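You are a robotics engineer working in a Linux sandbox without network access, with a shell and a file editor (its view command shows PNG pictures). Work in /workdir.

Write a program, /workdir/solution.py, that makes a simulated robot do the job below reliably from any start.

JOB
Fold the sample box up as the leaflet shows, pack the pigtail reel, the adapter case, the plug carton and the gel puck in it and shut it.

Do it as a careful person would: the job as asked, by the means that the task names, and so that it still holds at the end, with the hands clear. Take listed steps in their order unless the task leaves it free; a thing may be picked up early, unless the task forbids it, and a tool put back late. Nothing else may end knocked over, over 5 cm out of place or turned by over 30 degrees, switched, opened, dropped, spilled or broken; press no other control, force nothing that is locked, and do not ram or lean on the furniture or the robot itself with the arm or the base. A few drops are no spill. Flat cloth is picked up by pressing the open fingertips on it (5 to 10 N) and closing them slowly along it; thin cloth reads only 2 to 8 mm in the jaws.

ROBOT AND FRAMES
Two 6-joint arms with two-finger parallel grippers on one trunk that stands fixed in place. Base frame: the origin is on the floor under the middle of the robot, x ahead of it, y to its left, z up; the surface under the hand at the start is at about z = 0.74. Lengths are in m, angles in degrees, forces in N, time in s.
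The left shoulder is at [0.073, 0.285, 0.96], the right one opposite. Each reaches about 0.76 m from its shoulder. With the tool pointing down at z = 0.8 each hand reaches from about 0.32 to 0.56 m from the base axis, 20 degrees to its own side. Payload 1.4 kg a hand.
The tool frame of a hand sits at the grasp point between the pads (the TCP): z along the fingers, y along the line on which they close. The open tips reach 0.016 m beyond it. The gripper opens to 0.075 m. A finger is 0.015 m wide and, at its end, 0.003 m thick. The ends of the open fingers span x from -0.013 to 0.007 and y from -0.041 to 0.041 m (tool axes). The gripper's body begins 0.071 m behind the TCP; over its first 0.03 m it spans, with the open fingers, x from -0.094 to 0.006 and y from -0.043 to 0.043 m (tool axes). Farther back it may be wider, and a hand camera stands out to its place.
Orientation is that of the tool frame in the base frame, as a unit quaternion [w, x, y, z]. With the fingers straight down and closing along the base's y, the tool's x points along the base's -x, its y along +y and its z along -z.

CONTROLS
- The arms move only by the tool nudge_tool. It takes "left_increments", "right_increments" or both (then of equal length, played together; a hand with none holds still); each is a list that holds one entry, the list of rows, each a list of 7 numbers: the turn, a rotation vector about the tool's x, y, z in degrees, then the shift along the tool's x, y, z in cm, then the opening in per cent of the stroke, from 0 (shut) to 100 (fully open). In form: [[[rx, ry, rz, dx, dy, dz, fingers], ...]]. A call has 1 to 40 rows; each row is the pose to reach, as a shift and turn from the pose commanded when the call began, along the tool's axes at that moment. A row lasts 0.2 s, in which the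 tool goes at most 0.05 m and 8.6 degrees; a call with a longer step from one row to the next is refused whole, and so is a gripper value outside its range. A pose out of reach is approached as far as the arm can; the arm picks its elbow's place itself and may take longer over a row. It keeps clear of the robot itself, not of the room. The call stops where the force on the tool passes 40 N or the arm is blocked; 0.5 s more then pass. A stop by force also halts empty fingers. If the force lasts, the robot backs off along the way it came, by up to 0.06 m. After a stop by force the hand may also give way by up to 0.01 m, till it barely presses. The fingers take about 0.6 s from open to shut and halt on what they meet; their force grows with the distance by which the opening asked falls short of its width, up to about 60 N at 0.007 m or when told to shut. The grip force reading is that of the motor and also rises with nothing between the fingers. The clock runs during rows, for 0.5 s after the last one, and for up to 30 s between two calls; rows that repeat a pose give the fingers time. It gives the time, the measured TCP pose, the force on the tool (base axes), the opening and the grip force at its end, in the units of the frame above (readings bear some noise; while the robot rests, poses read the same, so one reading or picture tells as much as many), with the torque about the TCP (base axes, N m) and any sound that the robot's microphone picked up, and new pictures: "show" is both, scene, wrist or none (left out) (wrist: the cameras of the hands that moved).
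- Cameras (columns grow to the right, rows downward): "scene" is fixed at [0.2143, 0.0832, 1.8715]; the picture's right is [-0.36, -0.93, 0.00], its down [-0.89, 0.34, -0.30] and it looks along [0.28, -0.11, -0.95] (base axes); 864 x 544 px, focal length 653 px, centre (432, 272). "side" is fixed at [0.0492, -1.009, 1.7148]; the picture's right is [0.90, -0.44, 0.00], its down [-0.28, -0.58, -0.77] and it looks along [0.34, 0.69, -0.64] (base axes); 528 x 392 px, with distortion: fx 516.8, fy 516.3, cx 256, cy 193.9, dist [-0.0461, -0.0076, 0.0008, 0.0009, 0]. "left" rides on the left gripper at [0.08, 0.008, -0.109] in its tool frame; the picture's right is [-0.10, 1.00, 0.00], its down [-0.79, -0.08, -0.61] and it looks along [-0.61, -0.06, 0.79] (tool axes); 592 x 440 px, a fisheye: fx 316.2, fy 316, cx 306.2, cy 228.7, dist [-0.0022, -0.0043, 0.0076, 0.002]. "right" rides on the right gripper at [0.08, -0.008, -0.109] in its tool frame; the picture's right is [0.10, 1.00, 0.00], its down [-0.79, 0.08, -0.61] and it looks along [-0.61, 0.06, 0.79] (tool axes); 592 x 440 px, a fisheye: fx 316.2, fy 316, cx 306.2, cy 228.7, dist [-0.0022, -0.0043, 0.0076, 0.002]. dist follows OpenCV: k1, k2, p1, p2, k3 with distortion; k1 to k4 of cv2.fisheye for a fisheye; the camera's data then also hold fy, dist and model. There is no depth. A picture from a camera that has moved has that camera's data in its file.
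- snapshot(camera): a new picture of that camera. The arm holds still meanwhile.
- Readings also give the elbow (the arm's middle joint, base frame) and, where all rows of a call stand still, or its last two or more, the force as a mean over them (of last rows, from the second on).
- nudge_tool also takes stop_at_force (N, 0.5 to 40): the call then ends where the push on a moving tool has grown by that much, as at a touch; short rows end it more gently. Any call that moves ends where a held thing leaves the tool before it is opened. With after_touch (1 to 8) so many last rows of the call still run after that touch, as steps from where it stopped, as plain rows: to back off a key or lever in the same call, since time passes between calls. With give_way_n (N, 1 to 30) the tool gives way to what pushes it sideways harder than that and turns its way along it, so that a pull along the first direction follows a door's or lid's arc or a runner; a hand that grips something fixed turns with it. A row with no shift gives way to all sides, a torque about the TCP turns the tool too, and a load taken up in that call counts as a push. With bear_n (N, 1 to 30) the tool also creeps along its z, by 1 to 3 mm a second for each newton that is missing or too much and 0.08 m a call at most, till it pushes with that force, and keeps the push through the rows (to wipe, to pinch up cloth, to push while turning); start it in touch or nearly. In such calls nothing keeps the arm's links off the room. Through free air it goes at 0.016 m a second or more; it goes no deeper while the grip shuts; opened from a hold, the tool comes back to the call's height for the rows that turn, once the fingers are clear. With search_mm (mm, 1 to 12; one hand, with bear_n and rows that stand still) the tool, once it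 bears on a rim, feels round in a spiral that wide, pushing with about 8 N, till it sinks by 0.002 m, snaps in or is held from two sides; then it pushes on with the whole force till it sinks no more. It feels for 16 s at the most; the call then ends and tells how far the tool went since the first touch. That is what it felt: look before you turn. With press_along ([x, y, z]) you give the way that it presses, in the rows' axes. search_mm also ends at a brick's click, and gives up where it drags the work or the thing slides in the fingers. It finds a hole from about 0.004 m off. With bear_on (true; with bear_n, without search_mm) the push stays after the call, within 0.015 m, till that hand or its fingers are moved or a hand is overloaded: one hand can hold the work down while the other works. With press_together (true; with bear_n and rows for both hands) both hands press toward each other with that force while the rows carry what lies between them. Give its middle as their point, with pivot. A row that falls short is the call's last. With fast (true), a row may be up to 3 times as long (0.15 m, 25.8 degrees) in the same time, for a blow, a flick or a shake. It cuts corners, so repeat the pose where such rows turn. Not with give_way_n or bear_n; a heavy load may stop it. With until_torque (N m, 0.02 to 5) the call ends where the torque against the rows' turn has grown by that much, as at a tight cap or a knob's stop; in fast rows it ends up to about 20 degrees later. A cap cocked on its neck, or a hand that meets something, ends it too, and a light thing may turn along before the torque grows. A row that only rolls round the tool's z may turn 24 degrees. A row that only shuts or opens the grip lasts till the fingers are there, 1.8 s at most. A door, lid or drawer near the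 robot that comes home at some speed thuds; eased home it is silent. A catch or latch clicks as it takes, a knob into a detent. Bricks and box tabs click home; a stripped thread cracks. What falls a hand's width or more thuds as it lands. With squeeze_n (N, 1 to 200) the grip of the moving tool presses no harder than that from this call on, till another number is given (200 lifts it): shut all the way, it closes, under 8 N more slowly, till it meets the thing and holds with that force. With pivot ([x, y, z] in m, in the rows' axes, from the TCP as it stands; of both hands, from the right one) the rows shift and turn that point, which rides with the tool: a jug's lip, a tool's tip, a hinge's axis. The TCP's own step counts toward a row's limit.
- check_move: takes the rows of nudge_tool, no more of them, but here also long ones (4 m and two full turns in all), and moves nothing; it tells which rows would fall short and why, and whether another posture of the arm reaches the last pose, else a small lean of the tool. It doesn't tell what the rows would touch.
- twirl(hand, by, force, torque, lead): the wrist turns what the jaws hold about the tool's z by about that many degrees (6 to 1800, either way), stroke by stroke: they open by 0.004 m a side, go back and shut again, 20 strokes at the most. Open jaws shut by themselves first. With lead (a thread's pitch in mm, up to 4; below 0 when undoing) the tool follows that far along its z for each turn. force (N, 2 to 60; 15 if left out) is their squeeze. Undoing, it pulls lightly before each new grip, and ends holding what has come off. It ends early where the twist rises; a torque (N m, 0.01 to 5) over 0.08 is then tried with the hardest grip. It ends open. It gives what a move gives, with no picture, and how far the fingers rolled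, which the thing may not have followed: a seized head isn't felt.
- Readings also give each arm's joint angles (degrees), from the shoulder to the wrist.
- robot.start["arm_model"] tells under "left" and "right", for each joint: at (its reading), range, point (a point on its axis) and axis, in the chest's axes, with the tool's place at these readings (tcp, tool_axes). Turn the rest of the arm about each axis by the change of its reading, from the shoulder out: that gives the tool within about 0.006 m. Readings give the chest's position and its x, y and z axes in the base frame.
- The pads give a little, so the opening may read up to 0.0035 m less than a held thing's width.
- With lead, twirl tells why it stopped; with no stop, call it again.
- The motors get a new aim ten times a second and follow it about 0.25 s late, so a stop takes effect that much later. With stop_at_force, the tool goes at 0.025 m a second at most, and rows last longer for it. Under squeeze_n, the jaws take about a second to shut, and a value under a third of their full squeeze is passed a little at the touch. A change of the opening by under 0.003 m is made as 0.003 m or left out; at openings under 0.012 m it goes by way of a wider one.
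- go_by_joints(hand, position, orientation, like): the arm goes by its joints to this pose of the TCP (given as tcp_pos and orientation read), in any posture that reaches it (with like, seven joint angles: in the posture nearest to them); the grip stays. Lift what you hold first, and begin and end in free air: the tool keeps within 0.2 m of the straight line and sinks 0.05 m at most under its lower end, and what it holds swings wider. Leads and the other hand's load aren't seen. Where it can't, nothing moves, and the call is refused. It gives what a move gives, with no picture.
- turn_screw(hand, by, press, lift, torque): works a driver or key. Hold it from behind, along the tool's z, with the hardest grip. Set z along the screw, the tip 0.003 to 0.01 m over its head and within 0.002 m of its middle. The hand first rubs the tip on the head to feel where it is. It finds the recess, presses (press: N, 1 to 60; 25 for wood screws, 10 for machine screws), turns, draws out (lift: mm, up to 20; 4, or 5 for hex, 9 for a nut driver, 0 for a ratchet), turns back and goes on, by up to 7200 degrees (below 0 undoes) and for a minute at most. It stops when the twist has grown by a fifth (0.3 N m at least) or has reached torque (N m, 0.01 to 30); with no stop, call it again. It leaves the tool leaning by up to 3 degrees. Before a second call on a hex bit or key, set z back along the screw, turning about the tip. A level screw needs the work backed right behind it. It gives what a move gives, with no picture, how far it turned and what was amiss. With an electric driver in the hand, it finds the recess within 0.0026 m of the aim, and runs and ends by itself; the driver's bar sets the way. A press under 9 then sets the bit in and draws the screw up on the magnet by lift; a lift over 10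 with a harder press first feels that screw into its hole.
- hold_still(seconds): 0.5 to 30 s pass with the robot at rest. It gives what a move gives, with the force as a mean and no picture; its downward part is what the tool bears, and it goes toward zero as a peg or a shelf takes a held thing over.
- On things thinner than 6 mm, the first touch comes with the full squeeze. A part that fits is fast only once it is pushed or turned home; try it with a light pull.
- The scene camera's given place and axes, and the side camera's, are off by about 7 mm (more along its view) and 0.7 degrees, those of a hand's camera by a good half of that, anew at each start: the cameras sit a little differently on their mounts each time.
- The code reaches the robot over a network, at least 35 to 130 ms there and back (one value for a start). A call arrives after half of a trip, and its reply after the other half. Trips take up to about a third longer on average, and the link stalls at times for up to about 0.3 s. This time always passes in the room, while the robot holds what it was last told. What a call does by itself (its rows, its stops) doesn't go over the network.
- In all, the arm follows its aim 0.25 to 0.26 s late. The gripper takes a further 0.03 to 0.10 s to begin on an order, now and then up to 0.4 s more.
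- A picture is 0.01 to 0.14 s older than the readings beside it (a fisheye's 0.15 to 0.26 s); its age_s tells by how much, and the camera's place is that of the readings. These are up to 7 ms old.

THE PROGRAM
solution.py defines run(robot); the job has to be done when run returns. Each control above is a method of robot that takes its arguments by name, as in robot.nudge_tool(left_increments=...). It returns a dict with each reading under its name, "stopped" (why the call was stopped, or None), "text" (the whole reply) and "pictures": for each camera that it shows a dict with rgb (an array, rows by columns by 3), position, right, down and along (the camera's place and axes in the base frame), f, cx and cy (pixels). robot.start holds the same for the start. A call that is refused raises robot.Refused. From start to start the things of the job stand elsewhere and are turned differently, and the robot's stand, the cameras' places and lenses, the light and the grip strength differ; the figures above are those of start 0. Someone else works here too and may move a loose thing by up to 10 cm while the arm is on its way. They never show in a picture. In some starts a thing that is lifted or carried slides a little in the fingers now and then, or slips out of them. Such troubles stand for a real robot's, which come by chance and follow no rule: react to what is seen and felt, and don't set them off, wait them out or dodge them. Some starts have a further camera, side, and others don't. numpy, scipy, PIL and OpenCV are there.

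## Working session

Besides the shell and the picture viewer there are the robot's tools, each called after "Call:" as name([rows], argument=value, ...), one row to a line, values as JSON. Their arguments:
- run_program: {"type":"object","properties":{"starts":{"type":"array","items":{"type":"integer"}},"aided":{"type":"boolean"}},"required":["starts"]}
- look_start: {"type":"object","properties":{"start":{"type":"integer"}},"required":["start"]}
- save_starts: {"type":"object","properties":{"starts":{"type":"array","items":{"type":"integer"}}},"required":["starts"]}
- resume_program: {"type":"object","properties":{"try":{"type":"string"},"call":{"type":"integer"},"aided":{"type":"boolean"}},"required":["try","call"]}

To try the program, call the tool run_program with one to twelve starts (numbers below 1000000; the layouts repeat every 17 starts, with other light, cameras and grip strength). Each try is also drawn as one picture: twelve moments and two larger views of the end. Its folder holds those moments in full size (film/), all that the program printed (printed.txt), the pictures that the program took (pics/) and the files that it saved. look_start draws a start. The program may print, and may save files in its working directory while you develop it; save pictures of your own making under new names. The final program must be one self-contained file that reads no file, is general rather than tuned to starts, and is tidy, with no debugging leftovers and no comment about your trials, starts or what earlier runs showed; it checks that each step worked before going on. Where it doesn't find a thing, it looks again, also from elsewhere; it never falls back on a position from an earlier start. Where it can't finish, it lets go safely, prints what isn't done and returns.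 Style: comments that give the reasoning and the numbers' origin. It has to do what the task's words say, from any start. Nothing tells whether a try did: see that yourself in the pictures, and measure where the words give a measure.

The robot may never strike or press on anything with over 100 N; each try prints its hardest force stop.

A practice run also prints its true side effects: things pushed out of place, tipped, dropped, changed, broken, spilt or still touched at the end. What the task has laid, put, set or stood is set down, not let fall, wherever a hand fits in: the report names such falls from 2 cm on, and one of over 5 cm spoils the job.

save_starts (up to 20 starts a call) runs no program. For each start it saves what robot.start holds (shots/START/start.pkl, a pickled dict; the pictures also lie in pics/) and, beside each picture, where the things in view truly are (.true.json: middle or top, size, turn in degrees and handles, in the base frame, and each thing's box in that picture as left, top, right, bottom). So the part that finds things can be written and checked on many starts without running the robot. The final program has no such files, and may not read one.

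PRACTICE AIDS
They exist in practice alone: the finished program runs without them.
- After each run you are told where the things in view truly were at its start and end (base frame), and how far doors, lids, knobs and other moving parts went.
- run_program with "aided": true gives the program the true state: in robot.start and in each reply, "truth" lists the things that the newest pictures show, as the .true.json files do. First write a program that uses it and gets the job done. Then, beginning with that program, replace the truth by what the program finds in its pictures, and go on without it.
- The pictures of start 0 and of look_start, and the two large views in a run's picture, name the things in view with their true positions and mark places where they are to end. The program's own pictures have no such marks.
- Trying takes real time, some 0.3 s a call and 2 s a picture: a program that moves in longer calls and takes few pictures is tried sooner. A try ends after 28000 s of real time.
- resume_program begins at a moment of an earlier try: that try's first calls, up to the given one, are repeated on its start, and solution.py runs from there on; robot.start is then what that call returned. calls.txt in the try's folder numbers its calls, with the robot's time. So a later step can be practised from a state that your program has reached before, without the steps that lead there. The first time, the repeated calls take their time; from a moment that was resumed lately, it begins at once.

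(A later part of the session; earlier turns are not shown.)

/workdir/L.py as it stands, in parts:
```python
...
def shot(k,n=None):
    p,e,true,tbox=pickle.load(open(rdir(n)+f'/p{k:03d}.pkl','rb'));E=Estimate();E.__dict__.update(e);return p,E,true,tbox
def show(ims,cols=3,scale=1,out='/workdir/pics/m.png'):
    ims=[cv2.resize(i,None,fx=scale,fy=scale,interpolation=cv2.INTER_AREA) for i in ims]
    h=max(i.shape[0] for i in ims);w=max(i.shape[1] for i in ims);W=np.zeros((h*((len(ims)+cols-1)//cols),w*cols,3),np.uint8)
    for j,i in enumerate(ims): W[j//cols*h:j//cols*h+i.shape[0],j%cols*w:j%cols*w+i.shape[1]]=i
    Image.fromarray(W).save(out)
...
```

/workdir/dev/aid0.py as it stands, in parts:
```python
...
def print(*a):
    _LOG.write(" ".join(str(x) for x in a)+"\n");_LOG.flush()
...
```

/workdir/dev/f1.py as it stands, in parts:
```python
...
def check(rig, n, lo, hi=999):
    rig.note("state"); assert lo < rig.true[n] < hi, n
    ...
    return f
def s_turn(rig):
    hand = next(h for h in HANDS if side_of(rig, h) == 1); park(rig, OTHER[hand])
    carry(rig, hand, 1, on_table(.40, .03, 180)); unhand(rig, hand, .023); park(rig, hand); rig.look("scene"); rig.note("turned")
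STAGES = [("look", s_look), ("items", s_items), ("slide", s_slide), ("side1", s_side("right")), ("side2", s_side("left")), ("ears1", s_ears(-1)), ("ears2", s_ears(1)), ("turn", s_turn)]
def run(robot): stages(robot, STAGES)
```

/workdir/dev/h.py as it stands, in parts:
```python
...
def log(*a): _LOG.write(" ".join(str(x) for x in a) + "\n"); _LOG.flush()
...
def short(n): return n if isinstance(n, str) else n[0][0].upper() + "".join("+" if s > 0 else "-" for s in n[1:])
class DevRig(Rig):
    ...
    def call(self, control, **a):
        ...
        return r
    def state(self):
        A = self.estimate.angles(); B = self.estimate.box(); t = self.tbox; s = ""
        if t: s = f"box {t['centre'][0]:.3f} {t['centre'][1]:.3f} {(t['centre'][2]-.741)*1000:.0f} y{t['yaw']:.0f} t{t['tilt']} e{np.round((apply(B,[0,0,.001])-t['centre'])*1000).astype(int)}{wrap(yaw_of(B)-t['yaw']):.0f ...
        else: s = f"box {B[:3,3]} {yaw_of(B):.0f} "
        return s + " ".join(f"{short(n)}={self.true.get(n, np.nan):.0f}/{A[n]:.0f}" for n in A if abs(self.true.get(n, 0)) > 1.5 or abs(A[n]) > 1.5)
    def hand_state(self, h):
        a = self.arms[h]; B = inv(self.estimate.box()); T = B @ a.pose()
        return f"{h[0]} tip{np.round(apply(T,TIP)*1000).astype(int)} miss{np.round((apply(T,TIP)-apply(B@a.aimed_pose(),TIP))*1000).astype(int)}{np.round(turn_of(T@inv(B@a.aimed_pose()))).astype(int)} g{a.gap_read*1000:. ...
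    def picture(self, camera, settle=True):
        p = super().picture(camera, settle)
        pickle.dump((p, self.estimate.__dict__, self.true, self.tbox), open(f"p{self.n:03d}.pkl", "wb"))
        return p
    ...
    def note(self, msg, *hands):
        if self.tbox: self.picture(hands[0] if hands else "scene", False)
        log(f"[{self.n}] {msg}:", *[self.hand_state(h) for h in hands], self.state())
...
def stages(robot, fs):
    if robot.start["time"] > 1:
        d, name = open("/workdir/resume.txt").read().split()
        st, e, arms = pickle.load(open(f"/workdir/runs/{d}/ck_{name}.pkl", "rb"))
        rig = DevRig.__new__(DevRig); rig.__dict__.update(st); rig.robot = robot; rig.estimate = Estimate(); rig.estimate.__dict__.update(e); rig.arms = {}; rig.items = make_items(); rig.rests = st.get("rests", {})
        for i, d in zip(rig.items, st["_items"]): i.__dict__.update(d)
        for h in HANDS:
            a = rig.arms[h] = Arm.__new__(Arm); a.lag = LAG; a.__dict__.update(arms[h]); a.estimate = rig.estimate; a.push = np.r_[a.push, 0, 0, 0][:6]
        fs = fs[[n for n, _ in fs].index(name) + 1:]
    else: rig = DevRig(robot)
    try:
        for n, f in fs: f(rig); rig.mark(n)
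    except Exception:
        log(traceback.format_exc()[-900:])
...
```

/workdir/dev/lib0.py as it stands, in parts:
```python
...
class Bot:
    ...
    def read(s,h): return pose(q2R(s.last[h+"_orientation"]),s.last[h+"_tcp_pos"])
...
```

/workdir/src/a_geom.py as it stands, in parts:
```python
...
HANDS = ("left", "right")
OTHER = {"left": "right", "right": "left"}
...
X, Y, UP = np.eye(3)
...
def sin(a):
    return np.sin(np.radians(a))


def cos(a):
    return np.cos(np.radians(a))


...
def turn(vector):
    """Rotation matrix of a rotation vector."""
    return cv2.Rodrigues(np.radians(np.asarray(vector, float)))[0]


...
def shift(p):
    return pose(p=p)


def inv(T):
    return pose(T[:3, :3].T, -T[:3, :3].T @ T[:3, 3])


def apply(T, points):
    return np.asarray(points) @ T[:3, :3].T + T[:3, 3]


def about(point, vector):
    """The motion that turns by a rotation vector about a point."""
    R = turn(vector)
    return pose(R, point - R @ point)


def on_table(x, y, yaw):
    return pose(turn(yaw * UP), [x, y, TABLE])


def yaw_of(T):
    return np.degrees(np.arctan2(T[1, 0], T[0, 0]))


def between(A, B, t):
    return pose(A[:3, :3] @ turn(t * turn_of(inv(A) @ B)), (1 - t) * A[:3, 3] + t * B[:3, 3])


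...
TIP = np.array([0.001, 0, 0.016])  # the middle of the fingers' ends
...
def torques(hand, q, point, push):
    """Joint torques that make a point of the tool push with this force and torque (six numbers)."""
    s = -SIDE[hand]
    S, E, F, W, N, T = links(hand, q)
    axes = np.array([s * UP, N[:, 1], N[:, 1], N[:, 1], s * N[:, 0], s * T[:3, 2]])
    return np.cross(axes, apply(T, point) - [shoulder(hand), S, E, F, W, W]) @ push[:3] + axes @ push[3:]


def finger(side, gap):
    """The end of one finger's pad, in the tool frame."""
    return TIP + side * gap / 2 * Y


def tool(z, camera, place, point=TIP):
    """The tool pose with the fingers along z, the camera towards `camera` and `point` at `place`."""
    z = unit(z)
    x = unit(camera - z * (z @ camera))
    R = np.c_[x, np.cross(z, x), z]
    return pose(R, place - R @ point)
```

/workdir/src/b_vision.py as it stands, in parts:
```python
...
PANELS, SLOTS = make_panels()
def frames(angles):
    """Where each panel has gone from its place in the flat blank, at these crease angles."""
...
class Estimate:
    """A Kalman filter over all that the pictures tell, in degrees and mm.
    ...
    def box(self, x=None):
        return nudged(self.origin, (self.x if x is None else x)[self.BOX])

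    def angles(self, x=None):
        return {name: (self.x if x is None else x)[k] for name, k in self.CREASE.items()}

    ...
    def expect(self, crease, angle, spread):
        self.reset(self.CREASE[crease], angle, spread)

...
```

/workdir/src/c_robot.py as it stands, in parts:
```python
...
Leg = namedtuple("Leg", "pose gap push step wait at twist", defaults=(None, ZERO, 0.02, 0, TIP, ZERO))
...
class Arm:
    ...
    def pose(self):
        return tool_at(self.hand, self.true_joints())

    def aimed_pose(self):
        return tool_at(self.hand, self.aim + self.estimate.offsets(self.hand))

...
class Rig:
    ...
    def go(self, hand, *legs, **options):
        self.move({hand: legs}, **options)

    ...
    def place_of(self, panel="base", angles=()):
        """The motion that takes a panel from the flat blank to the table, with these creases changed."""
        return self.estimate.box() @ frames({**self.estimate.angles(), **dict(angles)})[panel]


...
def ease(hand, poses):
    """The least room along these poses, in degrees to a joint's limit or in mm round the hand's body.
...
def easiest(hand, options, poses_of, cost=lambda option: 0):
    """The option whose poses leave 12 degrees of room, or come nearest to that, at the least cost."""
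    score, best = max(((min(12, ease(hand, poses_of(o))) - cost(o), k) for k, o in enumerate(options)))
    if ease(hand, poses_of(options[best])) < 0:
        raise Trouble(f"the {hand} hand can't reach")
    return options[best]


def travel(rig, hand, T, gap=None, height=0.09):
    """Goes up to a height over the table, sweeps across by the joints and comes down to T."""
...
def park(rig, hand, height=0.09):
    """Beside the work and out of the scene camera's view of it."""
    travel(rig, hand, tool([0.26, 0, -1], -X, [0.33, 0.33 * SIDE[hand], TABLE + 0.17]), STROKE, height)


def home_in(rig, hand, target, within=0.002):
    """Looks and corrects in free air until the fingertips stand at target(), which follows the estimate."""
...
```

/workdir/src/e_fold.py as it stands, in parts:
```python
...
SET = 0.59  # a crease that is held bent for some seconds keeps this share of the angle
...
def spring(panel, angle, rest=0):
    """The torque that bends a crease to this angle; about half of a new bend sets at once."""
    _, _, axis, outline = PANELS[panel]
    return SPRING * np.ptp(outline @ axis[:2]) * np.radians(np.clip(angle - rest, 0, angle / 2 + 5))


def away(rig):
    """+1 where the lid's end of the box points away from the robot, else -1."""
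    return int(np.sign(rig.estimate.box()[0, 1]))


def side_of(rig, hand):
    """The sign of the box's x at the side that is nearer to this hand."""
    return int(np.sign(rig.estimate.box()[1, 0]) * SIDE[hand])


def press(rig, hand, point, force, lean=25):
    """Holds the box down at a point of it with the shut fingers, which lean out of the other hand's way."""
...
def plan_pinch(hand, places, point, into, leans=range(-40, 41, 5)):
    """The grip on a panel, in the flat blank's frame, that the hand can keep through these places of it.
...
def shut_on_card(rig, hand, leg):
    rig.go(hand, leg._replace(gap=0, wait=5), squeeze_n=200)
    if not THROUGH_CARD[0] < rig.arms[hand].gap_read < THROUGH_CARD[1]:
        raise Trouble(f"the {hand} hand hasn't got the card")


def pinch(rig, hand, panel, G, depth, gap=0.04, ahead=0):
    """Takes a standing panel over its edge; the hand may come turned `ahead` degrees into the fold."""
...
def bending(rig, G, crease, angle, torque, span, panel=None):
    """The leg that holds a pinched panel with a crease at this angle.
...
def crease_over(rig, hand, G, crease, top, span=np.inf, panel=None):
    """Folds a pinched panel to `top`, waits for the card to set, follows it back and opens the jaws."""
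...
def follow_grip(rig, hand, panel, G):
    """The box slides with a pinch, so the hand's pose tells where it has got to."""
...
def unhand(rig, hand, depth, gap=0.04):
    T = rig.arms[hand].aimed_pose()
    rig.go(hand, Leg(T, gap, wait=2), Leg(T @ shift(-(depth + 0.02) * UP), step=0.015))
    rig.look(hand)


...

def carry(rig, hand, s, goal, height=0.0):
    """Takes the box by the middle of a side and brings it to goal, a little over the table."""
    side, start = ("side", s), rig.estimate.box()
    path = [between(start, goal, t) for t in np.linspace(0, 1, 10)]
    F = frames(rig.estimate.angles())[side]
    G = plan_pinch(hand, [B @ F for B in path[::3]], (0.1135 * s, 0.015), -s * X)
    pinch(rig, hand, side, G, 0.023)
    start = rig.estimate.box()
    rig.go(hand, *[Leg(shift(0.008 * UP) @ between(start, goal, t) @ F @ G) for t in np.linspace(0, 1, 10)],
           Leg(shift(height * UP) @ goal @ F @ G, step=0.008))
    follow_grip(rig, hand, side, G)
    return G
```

```bash
cd /workdir; cat > t.py <<'EOF'
exec(open('L.py').read())
A={("side",1):79,("side",-1):79,**{("ear",s,e):82 for s in (1,-1) for e in (1,-1)}}
F=frames(A)
for yaw in (-93,87):
  for goal in (on_table(.39,.03,180),on_table(.37,.03,-170),on_table(.37,.0,170)):
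    B=on_table(.385,-.05,yaw); out=[]
    path=[between(B,goal,t) for t in np.linspace(0,1,5)]
    for hand in HANDS:
      for s in (1,-1):
        for nm,panel,y in (("mid",("side",s),0),("back",("side",s),.04),("front",("side",s),-.04),("be",("ear",s,1),.095),("fe",("ear",s,-1),-.095)):
          P=[b@F[panel] for b in path]
          best=max((min(12,ease(hand,[p@tool(turn(l*UP)@(-s*X),f*np.cross(UP,turn(l*UP)@(-s*X)),np.array([.1135*s,y,.0015])) for p in P])),-abs(l),l) for l in range(-40,41,10) for f in (-1,1))
          if best[0]>0: out.append(f"{hand[0]}{s:+d}{nm} {best[0]:.0f}@{best[2]}")
    print(yaw,goal[:2,3],round(yaw_of(goal))," | ".join(out))
EOF
python3 t.py
```

```text
-93 [0.39 0.03] 180 l+1mid 12@-40 | l+1back 5@-40 | l-1mid 12@30 | l-1back 12@30 | l-1front 12@20 | r+1be 12@0 | r+1fe 12@-10 | r-1be 12@-30 | r-1fe 2@40
-93 [0.37 0.03] -170 l+1mid 12@-40 | l+1back 5@-40 | l-1mid 12@10 | l-1back 12@20 | l-1front 12@10 | l-1fe 0@0 | r+1be 12@0 | r+1fe 12@-10 | r-1be 12@-30 | r-1fe 12@40
-93 [0.37 0.  ] 170 l+1mid 12@-40 | l+1back 5@-40 | l-1mid 12@40 | l-1back 12@40 | l-1front 12@30 | r+1be 12@10 | r+1fe 12@-10 | r-1be 12@-30 | r-1fe 12@40
87 [0.39 0.03] 180 l+1be 12@10 | l+1fe 12@0 | l-1be 12@-30 | r+1mid 12@10 | r+1back 11@10 | r+1front 12@20 | r-1mid 12@-40 | r-1back 12@-30 | r-1front 12@-40 | r-1be 3@-10
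87 [0.37 0.03] -170 l+1be 12@10 | l+1fe 6@-10 | l-1be 12@-30 | r+1mid 12@10 | r+1back 9@0 | r+1front 12@20 | r-1mid 12@-40 | r-1back 12@-40 | r-1front 5@-40 | r-1be 3@-10
87 [0.37 0.  ] 170 l+1be 12@10 | l+1fe 12@0 | l-1be 12@-30 | r+1mid 12@10 | r+1back 9@0 | r+1front 12@20 | r+1be 3@20 | r-1mid 12@-20 | r-1back 12@-10 | r-1front 12@-30 | r-1be 8@0 | r-1fe 6@30
```

```bash
cd /workdir; python3 - <<'EOF'
s=open('src/e_fold.py').read()
a=s.index("def carry")
s=s[:a]+'''def take_side(rig, hand, s, places):
    """Pinches the middle of a side, in a way that suits these places of the box."""
    F = frames(rig.estimate.angles())["side", s]
    G = plan_pinch(hand, [B @ F for B in places], (0.1115 * s, 0), -s * X)
    pinch(rig, hand, ("side", s), G, 0.025)
    return G


def turn_box(rig, goal):
    """The hand whose wrist has room for it turns the box by its own side."""
    hand = "left" if away(rig) > 0 else "right"
    s = side_of(rig, hand)
    park(rig, OTHER[hand])
    G = take_side(rig, hand, s, [between(rig.estimate.box(), goal, t) for t in np.linspace(0, 1, 4)])
    start, grip = rig.estimate.box(), frames(rig.estimate.angles())["side", s] @ G
    rig.go(hand, *[Leg(shift(0.01 * UP) @ between(start, goal, t) @ grip) for t in np.linspace(0, 1, 10)],
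           Leg(goal @ grip, push=-UP, step=0.005))
    follow_grip(rig, hand, ("side", s), G)
    unhand(rig, hand, 0.025)


def raise_front(rig):
    """Step 4. The right hand tilts the box on the lid's end, so that the left one can take the front wall."""
    def tilted(angle):
        return rig.estimate.box() @ about(0.3 * Y, -angle * X)

    lying, held, tilt, top = rig.estimate.box(), ("side", 1), 15, 94
    G = plan_pinch("left", [tilted(tilt)] + [rig.place_of("front", {"front": a}) for a in (30, 60, top)],
                   (0, -0.109), Y, range(-10, 11, 5))
    G = G @ shift(0.008 * X)  # the fingers flare to one side, and have to pass between the ears
    park(rig, "left")
    grip = take_side(rig, "right", 1, [lying, tilted(tilt)])
    grip = frames(rig.estimate.angles())[held] @ grip
    rig.go("right", *[Leg(tilted(a) @ grip) for a in (3, 7, 11, tilt)])
    B = rig.arms["right"].pose() @ inv(grip)
    rig.note("tilted", "right")
    travel(rig, "left", B @ G @ shift(-0.085 * UP), 0.06)
    rig.note("before", "left")
    rig.go("left", Leg(B @ G, step=0.015))
    shut_on_card(rig, "left", Leg(B @ G))
    rig.note("pinched", "left")
    T = rig.arms["right"].aimed_pose()
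    rig.go("right", Leg(T, 0.04, wait=2), Leg(T @ shift(-0.045 * UP), step=0.015))
    park(rig, "right")
    down = bending(rig, G, "front", 30, spring("front", 30), 0.15)
    rig.go("left", down._replace(step=0.012))
    rig.note("down", "left")
    rig.estimate.expect("front", 30, 4)
    crease_over(rig, "left", G, "front", top, 0.15)
    unhand(rig, "left", 0.065)
'''
open('src/e_fold.py','w').write(s)
s=open('dev/f1.py').read()
a=s.index("def s_turn"); b=s.index("STAGES = ")
s=s[:a]+'''def s_turn(rig):
    turn_box(rig, on_table(.39, .03, 180)); rig.note("turned")
def s_front(rig):
    raise_front(rig); check(rig, "front", 45)
'''+s[b:].replace('("turn", s_turn)]','("turn", s_turn), ("front", s_front)]')
open('dev/f1.py','w').write(s)
EOF
./mk f1; echo "029_start8 ears2" > resume.txt
```

```text
(no output)
```

Call:
resume_program(try="029_start8", call=242, aided=true)

```text
start 8: the program ran to its end; ended at 449 s after 41 calls; force stops 0; side effects: none; picture: runs/030_start8/film.png
truly, at the start (base frame, m): sample box middle [0.405, -0.031, 0.741], turned -89.0 degrees; pigtail reel middle [0.48, 0.312, 0.75], turned 4.0 degrees; sample box inside top [0.406, -0.031, 0.743], turned -89.0 degrees; adapter case middle [0.579, -0.227, 0.75], turned -121.0 degrees; plug carton middle [0.269, 0.209, 0.749], turned -17.0 degrees; gel puck middle [0.45, -0.275, 0.749], turned 174.0 degrees; sample box left front ear middle [0.302, 0.082, 0.741], turned to -0.0 degrees (shut 90.0, open 0.0); sample box left side middle [0.403, 0.083, 0.741], turned to 0.0 degrees (shut 90.0, open 0.0); sample box front wall middle [0.305, -0.032, 0.741], turned to -0.0 degrees (shut 90.0, open 0.0); sample box wall top middle [0.279, -0.032, 0.741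], turned to -0.0 degrees (shut 90.0, open 0.0); sample box inner wall middle [0.254, -0.032, 0.741], turned to 0.0 degrees (shut 90.0, open 0.0); sample box left back ear middle [0.502, 0.084, 0.741], turned to 0.0 degrees (shut 90.0, open 0.0); sample box back wall middle [0.504, -0.03, 0.741], turned to -0.0 degrees (shut 90.0, open 0.0); sample box right front ear middle [0.304, -0.146, 0.741], turned to -0.0 degrees (shut 90.0, open 0.0); sample box left lid wing middle [0.6, 0.076, 0.741], turned to 0.0 degrees (shut 90.0, open 0.0); sample box right side middle [0.406, -0.145, 0.741], turned to 0.0 degrees (shut 90.0, open 0.0)
truly, at the end (base frame, m): sample box middle [0.392, 0.028, 0.742], turned -179.0 degrees; pigtail reel middle [0.355, 0.446, 0.75], turned 17.0 degrees; sample box inside top [0.392, 0.026, 0.743], turned -179.0 degrees; adapter case middle [0.453, -0.444, 0.75], turned 179.0 degrees; plug carton middle [0.461, 0.48, 0.749], turned 0.0 degrees; gel puck middle [0.366, -0.446, 0.749], turned 83.0 degrees; sample box inner wall middle [0.39, 0.15, 0.799], turned to -0.2 degrees (shut 90.0, open 0.0); sample box wall top middle [0.39, 0.135, 0.779], turned to 1.4 degrees (shut 90.0, open 0.0); sample box front wall middle [0.39, 0.118, 0.759], turned to 51.1 degrees (shut 90.0, open 0.0); sample box right front ear middle [0.322, 0.104, 0.769], turned to 81.9 degrees (shut 90.0, open 0.0); sample box left front ear middle [0.459, 0.106, 0.77], turned to 82.4 degrees (shut 90.0, open 0.0); sample box right side middle [0.296, 0.026, 0.764], turned to 78.2 degrees (shut 90.0, open 0.0); sample box lid flap middle [0.397, -0.255, 0.742], turned to 0.4 degrees (shut 90.0, open 0.0); sample box left side middle [0.488, 0.029, 0.764], turned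 to 77.6 degrees (shut 90.0, open 0.0); sample box right lid wing middle [0.291, -0.17, 0.742], turned to 0.1 degrees (shut 90.0, open 0.0); sample box lid middle [0.395, -0.166, 0.742], turned to -0.0 degrees (shut 90.0, open 0.0)
truly, parts that move: sample box left front ear turns from 90 (shut) to 0 (open) degrees: -0 at the start, -1.2 to 141.3 on the way, 82.4 at the end; sample box left side turns from 90 (shut) to 0 (open) degrees: 0 at the start, 0 to 80.2 on the way, 77.6 at the end; sample box front wall turns from 90 (shut) to 0 (open) degrees: -0 at the start, -0 to 91.6 on the way, 51.1 at the end; sample box wall top turns from 90 (shut) to 0 (open) degrees: -0 at the start, -1.4 to 3.8 on the way, 1.4 at the end; sample box inner wall turns from 90 (shut) to 0 (open) degrees: 0 at the start, -0.2 to 0 on the way, -0.2 at the end; sample box left back ear turns from 90 (shut) to 0 (open) degrees: 0 at the start, 0 to 141.4 on the way, 82.3 at the end; sample box back wall turns from 90 (shut) to 0 (open) degrees: -0 at the start, -0.6 to 2 on the way, -0 at the end; sample box right front ear turns from 90 (shut) to 0 (open) degrees: -0 at the start, -1.2 to 140.5 on the way, 81.9 at the end
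```

```bash
cd /workdir; ./lg | cut -c1-260
```

```text
[246] look left n192 l tip[-95 -20  51] miss[ 4 -3 -3][-1  1 -1] g39.9/0 F[0 0 2] box 0.383 -0.061 1 y-93 t0 e[-5 -1 -1]-1 S+=78/79 E+-=82/83 E++=82/83 S-=78/79 E--=82/83 E-+=82/83
[249] look left n204 l tip[-100  -16   54] miss[3 0 1][0 0 0] g39.9/0 F[2 2 0] box 0.383 -0.061 1 y-93 t0 e[-5 -1 -1]-1 S+=78/79 E+-=82/83 E++=82/83 S-=78/79 E--=82/83 E-+=82/83
[255] look left n151 l tip[-101  -19   55] miss[ 3  0 -5][0 0 0] g39.9/0 F[ 0  0 -1] box 0.392 0.030 1 y-178 t0 e[-2 -1 -1]-2 S+=78/79 E+-=82/83 E++=82/83 S-=79/77 E--=82/83 E-+=82/83
[256] turned: box 0.392 0.030 1 y-178 t0 e[-2 -1 -1]-2 S+=78/79 E+-=82/83 E++=82/83 S-=79/77 E--=82/83 E-+=82/83
=== mark turn call 257 t=404
[261] look right n145 r tip[103   2  59] miss[3 0 3][0 0 1] g39.9/0 F[1 0 1] box 0.392 0.030 1 y-178 t0 e[-3 -2 -1]-2 S+=78/78 E+-=82/83 E++=82/84 S-=79/77 E--=82/83 E-+=82/83
[265] tilted: r tip[98 18 97] miss[ 2  3 -2][1 0 0] g2.1/60 F[-2 -1 -1] box 0.389 0.014 63 y-177 t14 e[  0  14 -63]-3 back=2/0 S+=74/78 E+-=82/83 E++=82/84 S-=79/77 E--=82/83 E-+=82/83
[267] before: l tip[  20 -174  118] miss[ 2  0 -6][-1  0 -1] g60.1/0 F[0 1 0] box 0.388 0.015 63 y-177 t14 e[  1  13 -63]-3 back=2/0 S+=74/78 E+-=82/83 E++=82/84 S-=79/77 E--=82/83 E-+=82/83
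[270] pinched: l tip[  9 -90 100] miss[-1  2 -4][-1  1  0] g2.3/61 F[-1 -2  0] box 0.390 0.013 73 y-179 t13 e[ -1  15 -73]-1 front=2/0 S+=80/78 E+-=82/83 E++=82/84 S-=79/77 E--=82/83 E-+=82/83
[274] down: l tip[  10 -107   14] miss[ 2 -2 -4][-1  0  0] g2.5/60 F[ 3 -2  8] box 0.389 0.028 1 y-178 t0 e[ 0  0 -1]-2 front=27/0 top=4/0 S+=80/78 E+-=82/83 E++=82/84 S-=79/77 E--=82/83 E-+=82/83
[277] held: l tip[  9 -75  35] miss[1 0 2][-1  0  0] g2.3/60 F[ 1  0 10] box 0.389 0.028 0 y-178 t0 e[0 0 0]-2 front=92/30 top=4/0 S+=78/78 E+-=96/83 E++=82/84 S-=78/77 E--=96/83 E-+=82/83
[281] look left n305 l tip[  18 -138  100] miss[ 1  0 -1][0 0 0] g40.3/0 F[ 0  1 -1] box 0.392 0.028 1 y-179 t0 e[ 0  4 -1]-1 front=51/56 S+=78/76 E+-=82/83 E++=82/84 S-=78/77 E--=82/83 E-+=82/83
[282] state: box 0.392 0.028 1 y-179 t0 e[ 0  4 -1]-1 front=51/56 S+=78/76 E+-=82/83 E++=82/84 S-=78/77 E--=82/83 E-+=82/83
=== mark front call 283 t=449
```

```bash
cd /workdir; cat >> src/e_fold.py <<'EOF'


def roll_front(rig):
    """Step 5. One finger pushes the inner wall over the ears; then the jaws squeeze both walls together."""
    hand, gap, rest = "left", 0.06, rig.estimate.angles()["front"]
    spot_ = np.array([0, -0.1284 - 0.034, 0])
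    foot = PANELS["front"][1]

    def pushing(roll, flip, clear=0.0):
        """The leg that has the two upper creases bent by `roll` together, from the balance of torques."""
        front = rest
        for _ in range(4):
            F = frames({"front": front, "top": roll / 2, "inner": roll / 2})["inner"]
            point, drag = apply(F, spot_), np.interp(roll, (40, 110), (-0.35, 0.4))
            force = spring("inner", roll / 2) / 0.037 * (F[:3, 2] - drag * F[:3, 1])
            front = np.clip(rest - np.cross(point - foot, force)[0] / spring("front", 90, 89), rest, 90)
        lean = np.interp(roll, (90, 140), (28, 10))
        z, B = Y * sin(lean) - UP * cos(lean), rig.estimate.box()
        at = finger(np.sign(np.cross(z, flip * X) @ Y), gap + 0.003)
        return Leg(B @ tool(z, flip * X, point - (clear + 0.0015) * F[:3, 2], at), gap, B[:3, :3] @ force, at=at), front

    def squeezing(flip, gap, down, **more):
        B = rig.estimate.box()
        T = tool(-UP, flip * X, np.array([0, -0.073, 0.012]))
        return Leg(B @ T, gap, -down * UP, twist=-spring("front", 90, rest) * B[:3, 0], **more)

    flip = easiest(hand, (-1, 1), lambda flip: [pushing(roll, flip)[0].pose for roll in (0, 60, 140)])
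    press(rig, "right", (0, 0.06), 20, 35)
    travel(rig, hand, pushing(0, flip, 0.025)[0].pose, gap, 0.12)
    home_in(rig, hand, lambda: pushing(0, flip, 0.025)[0].pose)
    rig.go(hand, pushing(0, flip)[0]._replace(step=0.008))
    for rolls in ((3, 6, 10), (15, 20, 25, 30), (40, 50, 60), (70, 80, 90), (100, 110, 120), (130, 140)):
        rig.go(hand, *[pushing(roll, flip)[0]._replace(step=0.008) for roll in rolls])
        rig.note(f"roll {rolls[-1]} front {pushing(rolls[-1], flip)[1]:.0f} F{pushing(rolls[-1], flip)[0].push.round()}", hand)
    A, B = rig.arms[hand].aimed_pose(), squeezing(flip, 0, 0).pose
    for t in (0.3, 0.6, 0.8, 1):
        rig.go(hand, squeezing(flip, gap * (1 - t), 20)._replace(pose=between(A, B, t), wait=2))
        rig.note(f"squeeze {t}", hand)
    rig.call("hold_still", seconds=5)
    rig.note("held", hand)
    rig.go(hand, squeezing(flip, 0, 6), Leg(B), Leg(B, 0.04, wait=3))
    rig.note("open", hand)
EOF
python3 - <<'EOF'
s=open('/workdir/dev/f1.py').read()
s=s.replace("STAGES = [","def s_roll(rig):\n    roll_front(rig)\nSTAGES = [").replace('("front", s_front)]','("front", s_front), ("roll", s_roll)]')
open('/workdir/dev/f1.py','w').write(s)
s=open('/workdir/dev/h.py').read()
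s=s.replace('''for n in A if abs(self.true.get(n, 0)) > 1.5 or abs(A[n]) > 1.5)''','''for n in A if self.fresh(n, (round(self.true.get(n, 0) / 3), round(A[n] / 3))))''')
s=s.replace("    def state(self):","""    def fresh(self, n, v):
        self.last = getattr(self, "last", {}); old = self.last.get(n, (0, 0)); self.last[n] = v
        return old != v
    def state(self):""")
s=s.replace("rig.arms = {};","rig.arms = {}; rig.last = {};")
open('/workdir/dev/h.py','w').write(s)
EOF
./mk f1; echo "030_start8 front" > resume.txt
```

```text
(no output)
```

Call:
resume_program(try="030_start8", call=283, aided=true)

```text
start 8: the program ran to its end; ended at 482 s after 39 calls; force stops 1, the hardest at 60 N; side effects: wb box is still touched; wb box front is still touched; wb box inner is still touched; wb box left back ear is still touched; picture: runs/031_start8/film.png
truly, at the start (base frame, m): sample box middle [0.405, -0.031, 0.741], turned -89.0 degrees; pigtail reel middle [0.48, 0.312, 0.75], turned 4.0 degrees; sample box inside top [0.406, -0.031, 0.743], turned -89.0 degrees; adapter case middle [0.579, -0.227, 0.75], turned -121.0 degrees; plug carton middle [0.269, 0.209, 0.749], turned -17.0 degrees; gel puck middle [0.45, -0.275, 0.749], turned 174.0 degrees; sample box left front ear middle [0.302, 0.082, 0.741], turned to -0.0 degrees (shut 90.0, open 0.0); sample box left side middle [0.403, 0.083, 0.741], turned to 0.0 degrees (shut 90.0, open 0.0); sample box front wall middle [0.305, -0.032, 0.741], turned to -0.0 degrees (shut 90.0, open 0.0); sample box wall top middle [0.279, -0.032, 0.741], turned to -0.0 degrees (shut 90.0, open 0.0); sample box inner wall middle [0.254, -0.032, 0.741], turned to 0.0 degrees (shut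 90.0, open 0.0); sample box left back ear middle [0.502, 0.084, 0.741], turned to 0.0 degrees (shut 90.0, open 0.0); sample box back wall middle [0.504, -0.03, 0.741], turned to -0.0 degrees (shut 90.0, open 0.0); sample box right front ear middle [0.304, -0.146, 0.741], turned to -0.0 degrees (shut 90.0, open 0.0); sample box left lid wing middle [0.6, 0.076, 0.741], turned to 0.0 degrees (shut 90.0, open 0.0); sample box right side middle [0.406, -0.145, 0.741], turned to 0.0 degrees (shut 90.0, open 0.0)
truly, at the end (base frame, m): sample box middle [0.394, 0.018, 0.745], turned -179.0 degrees; pigtail reel middle [0.355, 0.446, 0.75], turned 17.0 degrees; sample box inside top [0.394, 0.017, 0.746], turned -179.0 degrees; adapter case middle [0.453, -0.444, 0.75], turned 179.0 degrees; plug carton middle [0.461, 0.48, 0.749], turned 0.0 degrees; gel puck middle [0.366, -0.446, 0.749], turned 83.0 degrees; sample box front wall middle [0.393, 0.087, 0.77], turned to 106.7 degrees (shut 90.0, open 0.0); sample box wall top middle [0.393, 0.079, 0.794], turned to 1.9 degrees (shut 90.0, open 0.0); sample box back wall middle [0.395, -0.081, 0.741], turned to 2.6 degrees (shut 90.0, open 0.0); sample box inner wall middle [0.393, 0.069, 0.818], turned to 1.8 degrees (shut 90.0, open 0.0); sample box right back ear middle [0.306, -0.061, 0.775], turned to 81.8 degrees (shut 90.0, open 0.0); sample box right front ear middle [0.304, 0.075, 0.781], turned to 118.1 degrees (shut 90.0, open 0.0); sample box left back ear middle [0.485, -0.057, 0.775], turned to 86.1 degrees (shut 90.0, open 0.0); sample box left front ear middle [0.483, 0.078, 0.782], turned to 116.6 degrees (shut 90.0, open 0.0); sample box right side middle [0.287, 0.016, 0.761], turned to 46.1 degrees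 (shut 90.0, open 0.0); sample box left side middle [0.502, 0.019, 0.761], turned to 44.3 degrees (shut 90.0, open 0.0)
truly, parts that move: sample box left front ear turns from 90 (shut) to 0 (open) degrees: -0 at the start, -0 to 161.2 on the way, 116.6 at the end; sample box left side turns from 90 (shut) to 0 (open) degrees: 0 at the start, 0 to 78.7 on the way, 44.3 at the end; sample box front wall turns from 90 (shut) to 0 (open) degrees: -0 at the start, -0 to 130.7 on the way, 106.7 at the end; sample box wall top turns from 90 (shut) to 0 (open) degrees: -0 at the start, -1.4 to 8.9 on the way, 1.9 at the end; sample box inner wall turns from 90 (shut) to 0 (open) degrees: 0 at the start, -0.2 to 5.5 on the way, 1.8 at the end; sample box left back ear turns from 90 (shut) to 0 (open) degrees: 0 at the start, 0 to 86.1 on the way, 86.1 at the end; sample box back wall turns from 90 (shut) to 0 (open) degrees: -0 at the start, -0.6 to 2.6 on the way, 2.6 at the end; sample box right front ear turns from 90 (shut) to 0 (open) degrees: -0 at the start, -0 to 161.6 on the way, 118.1 at the end
```

```bash
cd /workdir; ./lg | cut -c1-260
```

```text
[286] look right n59 r tip[-2 54 22] miss[ 2 -2  3][0 0 1] g0.0/46 F[-1  0  0] box 0.392 0.028 1 y-179 t0 e[-3  3 -1]-1 front=51/56 S+=78/77 E+-=82/83 E++=82/84 S-=78/77 E--=82/83 E-+=82/83
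[289] look right n70 r tip[ 0 57 21] miss[-1 -2  1][0 0 0] g0.0/46 F[-1  0  1] box 0.392 0.028 1 y-179 t0 e[-3  2 -1]-1 
[293] look left n181 l tip[  -1 -182   40] miss[ 1  1 -2][0 0 0] g60.5/0 F[1 0 1] box 0.392 0.028 0 y-179 t0 e[-3  0  0]-1 
[296] look left n180 l tip[   1 -175   41] miss[ 2  2 -1][0 0 0] g60.5/0 F[ 1 -1 -1] box 0.392 0.028 0 y-179 t0 e[-3  0  0]-1 
[299] roll 10 front 67 F[-0. -3. -0.]: l tip[   2 -131   65] miss[ 1  3 -2][ 0  0 -1] g60.3/0 F[-1 -1 -1] box 0.392 0.028 0 y-179 t0 e[-3  0  0]-1 front=71/56 top=2/0 E+-=84/83 E--=85/83
[301] roll 30 front 79 F[-0. -7. -5.]: l tip[  3 -95  67] miss[ 2  9 -4][ 1  0 -1] g60.3/0 F[ 3 -2  2] box 0.392 0.028 0 y-179 t0 e[-3  0  0]-1 front=91/56 top=7/0 inner=6/0 E+-=92/83 E--=92/83
[303] roll 60 front 85 F[ -0.  -6. -11.]: l tip[  9 -98  39] miss[  9 -19 -21][-5 -2  0] g60.1/0 F[ 1 -7  7] box 0.392 0.027 0 y-179 t0 e[-3  1  0]-1 front=96/56 inner=1/0 E+-=120/83 E--=127/83
[305] roll 90 front 90 F[  0.  -3. -17.]: l tip[  9 -95  36] miss[  9 -29  -4][-6 -2  0] g60.5/0 F[  1 -10  24] box 0.392 0.027 0 y-179 t0 e[-3  1  0]-1 front=100/56 S+=75/78 E+-=144/83 E--=154/83
[307] roll 120 front 86 F[  0.   2. -24.]: l tip[ 10 -90  33] miss[ 10 -18   5][-2 -3 -1] g60.7/1 F[ 1 -6 29] box 0.392 0.027 0 y-179 t0 e[-3  1  0]-1 front=109/56 top=9/0 S+=65/78 E+-=154/83 S-=65/77 E--=154/83 E-+=82/83
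[309] roll 140 front 73 F[  0.   5. -27.]: l tip[ 12 -92  33] miss[12 -7  6][ 0 -4 -1] g60.9/4 F[ 1  0 30] box 0.392 0.027 0 y-179 t0 e[-3  1  0]-1 front=112/56 top=6/0 S+=61/78 S-=61/77 E--=154/83
[311] squeeze 0.3: l tip[  7 -77  38] miss[ 7  5 15][ 2 -2 -1] g42.2/2 F[ 1 -1 28] box 0.392 0.027 0 y-179 t0 e[-3  1  0]-1 front=117/56 S+=55/78 E+-=159/83 S-=55/77 E--=158/83
[313] squeeze 0.6: l tip[  8 -65  35] miss[ 8 13 17][ 3 -2 -1] g24.6/2 F[ 1 -2 31] box 0.392 0.027 0 y-179 t0 e[-3  1  0]-1 front=120/56 top=3/0 S+=48/78
[315] squeeze 0.8: l tip[  5 -61  30] miss[ 5 14 15][ 3 -1 -1] g12.0/2 F[ 1  1 27] box 0.392 0.027 0 y-179 t0 e[-3  1  0]-1 front=128/56 top=1/0 S+=36/78 E+-=152/83 E--=152/83 E-+=82/83
[317] squeeze 1: l tip[  5 -53  29] miss[ 5 20 17][ 3 -1 -1] g0.0/46 F[ 1  3 28] box 0.392 0.027 0 y-179 t0 e[-3  1  0]-1 front=131/56 S+=28/78 E+-=146/83 E--=146/83
[318] !! stopped (left hand): the force on the tool passed its limit at 60 N (the readings are from after the stop); the commanded pose is now the measured one ['stops so far: 1, the hardest at 60 N', 'stopped (left hand): the force on the tool passed its limi
[319] held: l tip[  3 -79   0] miss[  3  -6 -12][-4  0 -2] g0.0/45 F[1 0 3] box 0.392 0.027 0 y-179 t0 e[-3  1  0]-1 front=114/56 top=5/0 inner=4/0 S+=39/78 E+-=129/83 E--=129/83
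[320] !! None ['stops so far: 1, the hardest at 60 N']
[321] open: l tip[  4 -81  26] miss[ 4 -8 14][-2 -2 -1] g39.7/0 F[ 0 -3 -2] box 0.394 0.019 4 y-179 t3 e[-5  9 -4]-1 front=107/56 top=2/0 back=2/0 S+=46/78 E+-=118/83 S-=44/77 E--=117/83 E-+=86/83
[322] !! None ['stops so far: 1, the hardest at 60 N']
=== mark roll call 322 t=482
```

```bash
cd /workdir; cat > v.py <<'EOF'
exec(open('L.py').read())
n=int(sys.argv[1]); ks=[int(k) for k in sys.argv[2:]]
show([shot(k,n)[0]['rgb'] for k in ks],3 if len(ks)!=4 else 2,0.7)
EOF
python3 v.py 31 296 299 301 303 305 309; cat > t.py <<'EOF'
exec(open('L.py').read())
for bx,by,yaw in ((.39,.03,180),(.39,.08,180),(.37,.08,180),(.39,.08,170),(.39,.08,-170)):
  B=on_table(bx,by,yaw); out=[]
  for phi in (80,95,105):
    P=[B@frames({"front":53,"top":p/2,"inner":p/2})["inner"] for p in np.linspace(0,phi,4)]
    out.append(f"{phi}: "+",".join(f"{l}:{max(ease('left',[p@tool(turn(l*UP)@Y,f*np.cross(UP,turn(l*UP)@Y),np.array([0,-.147,.0015])) for p in P]) for f in (-1,1)):.0f}" for l in (0,15,30,40)))
  print(bx,by,yaw," | ".join(out))
EOF
python3 t.py
```

```text
0.39 0.03 180 80: 0:-10,15:12,30:29,40:19 | 95: 0:-35,15:-13,30:12,40:19 | 105: 0:-49,15:-38,30:-8,40:12
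0.39 0.08 180 80: 0:3,15:24,30:29,40:19 | 95: 0:-20,15:3,30:26,40:19 | 105: 0:-41,15:-15,30:10,40:14
0.37 0.08 180 80: 0:6,15:25,30:25,40:14 | 95: 0:-15,15:5,30:25,40:14 | 105: 0:-36,15:-12,30:9,40:14
0.39 0.08 170 80: 0:11,15:36,30:36,40:30 | 95: 0:-9,15:19,30:23,40:21 | 105: 0:-36,15:2,30:16,40:13
0.39 0.08 -170 80: 0:-3,15:14,30:19,40:10 | 95: 0:-30,15:-9,30:9,40:10 | 105: 0:-44,15:-28,30:-8,40:5
```

View /workdir/pics/m.png

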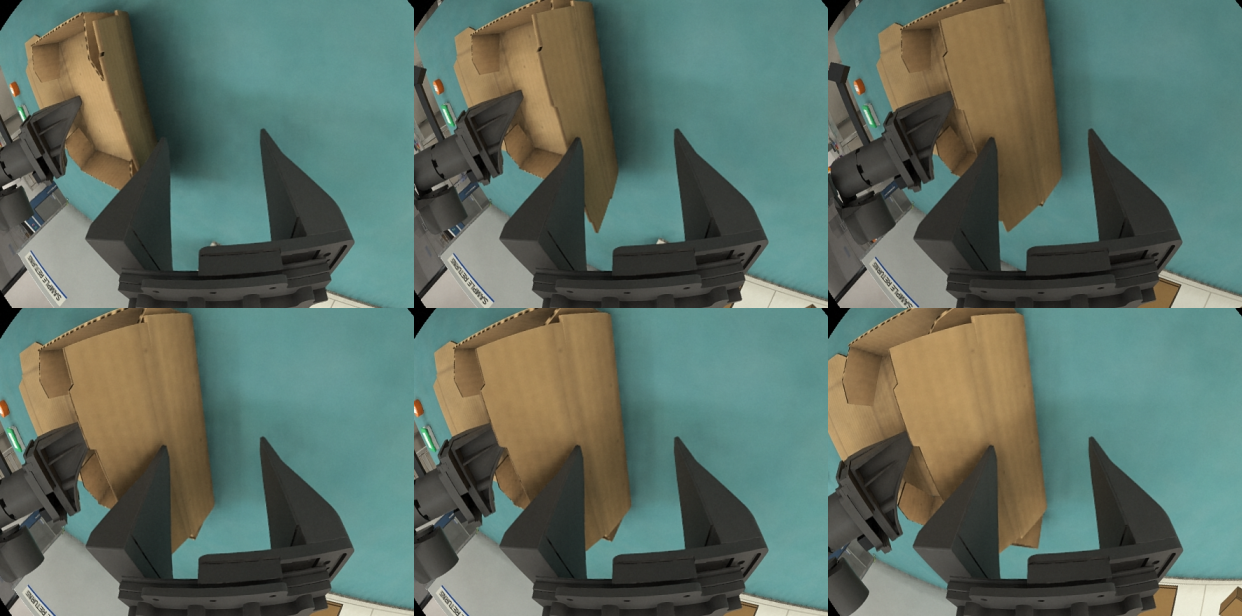

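```bash
cd /workdir; python3 - <<'EOF'
s=open('src/e_fold.py').read()
a=s.index("def roll_front")
s=s[:a]+'''def curl_front(rig, top=100):
    """Step 5 begins: the inner wall is pinched and turned, so that the two upper creases take a set."""
    hand, front = "left", rig.estimate.angles()["front"]

    def angles(roll):
        return {"front": front, "top": roll / 2, "inner": roll / 2}

    def leg(roll, rest):
        """A push straight down on the top crease keeps most of the torque off the front wall's foot."""
        T, torque = rig.place_of("inner", angles(roll)) @ G, spring("inner", roll / 2, rest / 2)
        push, axis = -min(20, 1 + torque / 0.035) * UP, -rig.estimate.box()[:3, 0]
        arm = apply(T, TIP) - apply(rig.place_of("top", angles(roll)), PANELS["inner"][1])
        return Leg(T, push=push, twist=torque * axis - (np.cross(arm, push) @ axis) * axis)

    G = plan_pinch(hand, [rig.place_of("inner", angles(roll)) for roll in (0, top / 2, top)], (0, -0.147), Y)
    pinch(rig, hand, "inner", G, 0.027)
    for rolls in ((10, 20, 30), (40, 50, 60), (70, 80, 90, top)):
        rig.go(hand, *[leg(roll, 0) for roll in rolls])
        rig.note(f"curl {rolls[-1]} tau {spring('inner', rolls[-1] / 2):.2f}", hand)
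    rig.call("hold_still", seconds=5)
    rig.note("held", hand)
    rig.go(hand, *[leg(roll, SET * top) for roll in np.linspace(top, SET * top, 8)])
    for crease, angle in angles(SET * top).items():
        rig.estimate.expect(crease, angle, 5)
    follow_grip(rig, hand, "inner", G)
    unhand(rig, hand, 0.027)


'''+s[a:]
open('src/e_fold.py','w').write(s)
s=open('/workdir/dev/f1.py').read()
s=s.replace("STAGES = [","def s_curl(rig):\n    curl_front(rig); rig.last = {}; rig.note('curled')\nSTAGES = [").replace('("roll", s_roll)]','("curl", s_curl)]')
open('/workdir/dev/f1.py','w').write(s)
EOF
./mk f1
```

```text
(no output)
```

Call:
resume_program(try="030_start8", call=283, aided=true)

```text
start 8: the program ran to its end; ended at 478 s after 25 calls; force stops 0; side effects: none; picture: runs/032_start8/film.png
truly, at the start (base frame, m): sample box middle [0.405, -0.031, 0.741], turned -89.0 degrees; pigtail reel middle [0.48, 0.312, 0.75], turned 4.0 degrees; sample box inside top [0.406, -0.031, 0.743], turned -89.0 degrees; adapter case middle [0.579, -0.227, 0.75], turned -121.0 degrees; plug carton middle [0.269, 0.209, 0.749], turned -17.0 degrees; gel puck middle [0.45, -0.275, 0.749], turned 174.0 degrees; sample box left front ear middle [0.302, 0.082, 0.741], turned to -0.0 degrees (shut 90.0, open 0.0); sample box left side middle [0.403, 0.083, 0.741], turned to 0.0 degrees (shut 90.0, open 0.0); sample box front wall middle [0.305, -0.032, 0.741], turned to -0.0 degrees (shut 90.0, open 0.0); sample box wall top middle [0.279, -0.032, 0.741], turned to -0.0 degrees (shut 90.0, open 0.0); sample box inner wall middle [0.254, -0.032, 0.741], turned to 0.0 degrees (shut 90.0, open 0.0); sample box left back ear middle [0.502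, 0.084, 0.741], turned to 0.0 degrees (shut 90.0, open 0.0); sample box back wall middle [0.504, -0.03, 0.741], turned to -0.0 degrees (shut 90.0, open 0.0); sample box right front ear middle [0.304, -0.146, 0.741], turned to -0.0 degrees (shut 90.0, open 0.0); sample box left lid wing middle [0.6, 0.076, 0.741], turned to 0.0 degrees (shut 90.0, open 0.0); sample box right side middle [0.406, -0.145, 0.741], turned to 0.0 degrees (shut 90.0, open 0.0)
truly, at the end (base frame, m): sample box middle [0.385, 0.013, 0.742], turned 180.0 degrees; pigtail reel middle [0.355, 0.446, 0.75], turned 17.0 degrees; sample box inside top [0.385, 0.011, 0.743], turned 180.0 degrees; adapter case middle [0.453, -0.444, 0.75], turned 179.0 degrees; plug carton middle [0.461, 0.48, 0.749], turned 0.0 degrees; gel puck middle [0.366, -0.446, 0.749], turned 83.0 degrees; sample box inner wall middle [0.386, 0.13, 0.783], turned to 84.9 degrees (shut 90.0, open 0.0); sample box right front ear middle [0.317, 0.09, 0.769], turned to 81.7 degrees (shut 90.0, open 0.0); sample box wall top middle [0.386, 0.134, 0.76], turned to 1.4 degrees (shut 90.0, open 0.0); sample box front wall middle [0.386, 0.11, 0.75], turned to 22.6 degrees (shut 90.0, open 0.0); sample box left front ear middle [0.454, 0.09, 0.77], turned to 82.2 degrees (shut 90.0, open 0.0); sample box right side middle [0.29, 0.013, 0.764], turned to 79.0 degrees (shut 90.0, open 0.0); sample box left side middle [0.482, 0.012, 0.764], turned to 77.6 degrees (shut 90.0, open 0.0); sample box right back ear middle [0.314, -0.064, 0.768], turned to 82.0 degrees (shut 90.0, open 0.0); sample box lid flap middle [0.385, -0.27, 0.742], turned to 0.4 degrees (shut 90.0, open 0.0); sample box left back ear middle [0.457, -0.064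, 0.769], turned to 82.2 degrees (shut 90.0, open 0.0)
truly, parts that move: sample box left front ear turns from 90 (shut) to 0 (open) degrees: -0 at the start, -0 to 82.4 on the way, 82.2 at the end; sample box left side turns from 90 (shut) to 0 (open) degrees: 0 at the start, 0 to 77.6 on the way, 77.6 at the end; sample box front wall turns from 90 (shut) to 0 (open) degrees: -0 at the start, -0 to 51.1 on the way, 22.6 at the end; sample box wall top turns from 90 (shut) to 0 (open) degrees: -0 at the start, -0 to 14.1 on the way, 1.4 at the end; sample box inner wall turns from 90 (shut) to 0 (open) degrees: 0 at the start, -0.2 to 145 on the way, 84.9 at the end; sample box left back ear turns from 90 (shut) to 0 (open) degrees: 0 at the start, 0 to 82.3 on the way, 82.2 at the end; sample box back wall turns from 90 (shut) to 0 (open) degrees: -0 at the start, -0.5 to -0 on the way, 0 at the end; sample box right front ear turns from 90 (shut) to 0 (open) degrees: -0 at the start, -0 to 81.9 on the way, 81.7 at the end
```

```bash
cd /workdir; ./lg | cut -c1-260
```

```text
[286] look left n158 l tip[  26 -140   80] miss[ 0  0 -4][ 0 -1  0] g40.3/0 F[ 0 -1  1] box 0.392 0.028 1 y-179 t0 e[ 0  0 -1]-1 front=51/56 S+=78/76 E+-=82/83 E++=82/84 S-=78/77 E--=82/83 E-+=82/83
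[289] look left n216 l tip[  26 -127   86] miss[0 0 2][0 0 0] g40.3/0 F[-1  0  0] box 0.392 0.028 1 y-179 t0 e[ 0  2 -1]-1 
[292] look left n161 l tip[  24 -134   85] miss[0 0 0][0 0 0] g40.3/0 F[1 0 1] box 0.392 0.028 1 y-179 t0 e[ 0  1 -1]-1 
[296] curl 30 tau 0.29: l tip[   4 -107   58] miss[ 3 -1 -5][ 0 -1  0] g2.1/60 F[-1  0  6] box 0.391 0.023 1 y-179 t0 e[ 1  6 -1]-1 front=43/56 top=14/0 inner=28/0
[298] curl 60 tau 0.46: l tip[ 11 -99  42] miss[ 11  -5 -20][ 1 -3  1] g2.1/60 F[-1 -1  4] box 0.384 0.015 4 y-178 t2 e[ 8 14 -4]-2 front=20/56 top=12/0 inner=84/0
[300] curl 100 tau 0.70: l tip[  9 -73  13] miss[  9  10 -40][ 8 -1  3] g2.1/60 F[ 1  0 11] box 0.392 -0.002 1 y-176 t0 e[ 0 31 -1]-4 front=0/56 top=4/0 inner=145/0
[302] held: l tip[  9 -73  13] miss[  9   9 -40][ 8 -1  3] g2.1/60 F[ 1 -2  9] box 0.392 -0.002 0 y-176 t0 e[ 0 31  0]-4 E++=83/84
[306] look left n149 l tip[ 25 -87  92] miss[ 2  0 -2][0 0 0] g39.9/0 F[ 0  0 -1] box 0.385 0.013 1 y180 t0 e[-2 12 -1]-1 front=23/51 top=1/29 inner=85/29 E++=82/84
[307] curled: box 0.385 0.013 1 y180 t0 e[-2 12 -1]-1 front=23/51 top=1/29 inner=85/29 S+=79/76 E+-=82/83 E++=82/84 S-=78/77 E--=82/83 E-+=82/83
=== mark curl call 308 t=478
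```

```bash
cd /workdir; cat >> dev/h.py <<'EOF'
def moments(rig, hand, creases):
    t = rig.tbox; B = on_table(*t["centre"][:2], t["yaw"]); F = frames(rig.true_angles()); r = rig.reply
    f, m, p = -np.array(r[hand + "_contact_force"]), -np.array(r[hand + "_wrist_torque"]), rig.arms[hand].pose()[:3, 3]
    return " ".join(f"M{short(c)}={((m + np.cross(p - apply(B @ F[c], PANELS[c][1]), f)) @ ((B @ F[c])[:3, :3] @ PANELS[c][2])):.2f}" for c in creases)
DevRig.true_angles = lambda self: {n: self.true.get(n, 0) for n in Estimate.CREASE}
EOF
cat > dev/f2.py <<'EOF'
def s_curl(rig):
    hand, front = "left", 51; top = 100; C = ("front", "top", "inner")
    def angles(roll): return {"front": front, "top": roll / 2, "inner": roll / 2}
    def leg(roll, torque, down):
        T = rig.place_of("inner", angles(roll)) @ G
        push, axis = -down * UP, -rig.estimate.box()[:3, 0]
        arm = apply(T, TIP) - apply(rig.place_of("top", angles(roll)), PANELS["inner"][1])
        return Leg(T, push=push, twist=torque * axis - (np.cross(arm, push) @ axis) * axis)
    G = plan_pinch(hand, [rig.place_of("inner", angles(roll)) for roll in (0, top / 2, top)], (0, -0.147), Y)
    pinch(rig, hand, "inner", G, 0.027)
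    def note(m): rig.call("hold_still", seconds=.5); log(m, rig.hand_state(hand), [round(rig.true[c]) for c in C], moments(rig, hand, C), rig.tbox["centre"])
    for roll in (0, 10, 20, 30, 45, 60, 80, 100):
        rig.go(hand, leg(roll, min(.4, roll * .012), min(4, 1 + roll * .1))); rig.picture(hand, False); note(roll)
    rig.call("hold_still", seconds=5); rig.picture(hand, False); note("held")
    for roll in (90, 80, 70, 60, 50):
        rig.go(hand, leg(roll, max(0, (roll - 59) * .01), max(1, (roll - 59) * .1))); rig.picture(hand, False); note(roll)
def run(robot): stages(robot, [("front", None), ("curl", s_curl)])
EOF
./mk f2
```

```text
(no output)
```

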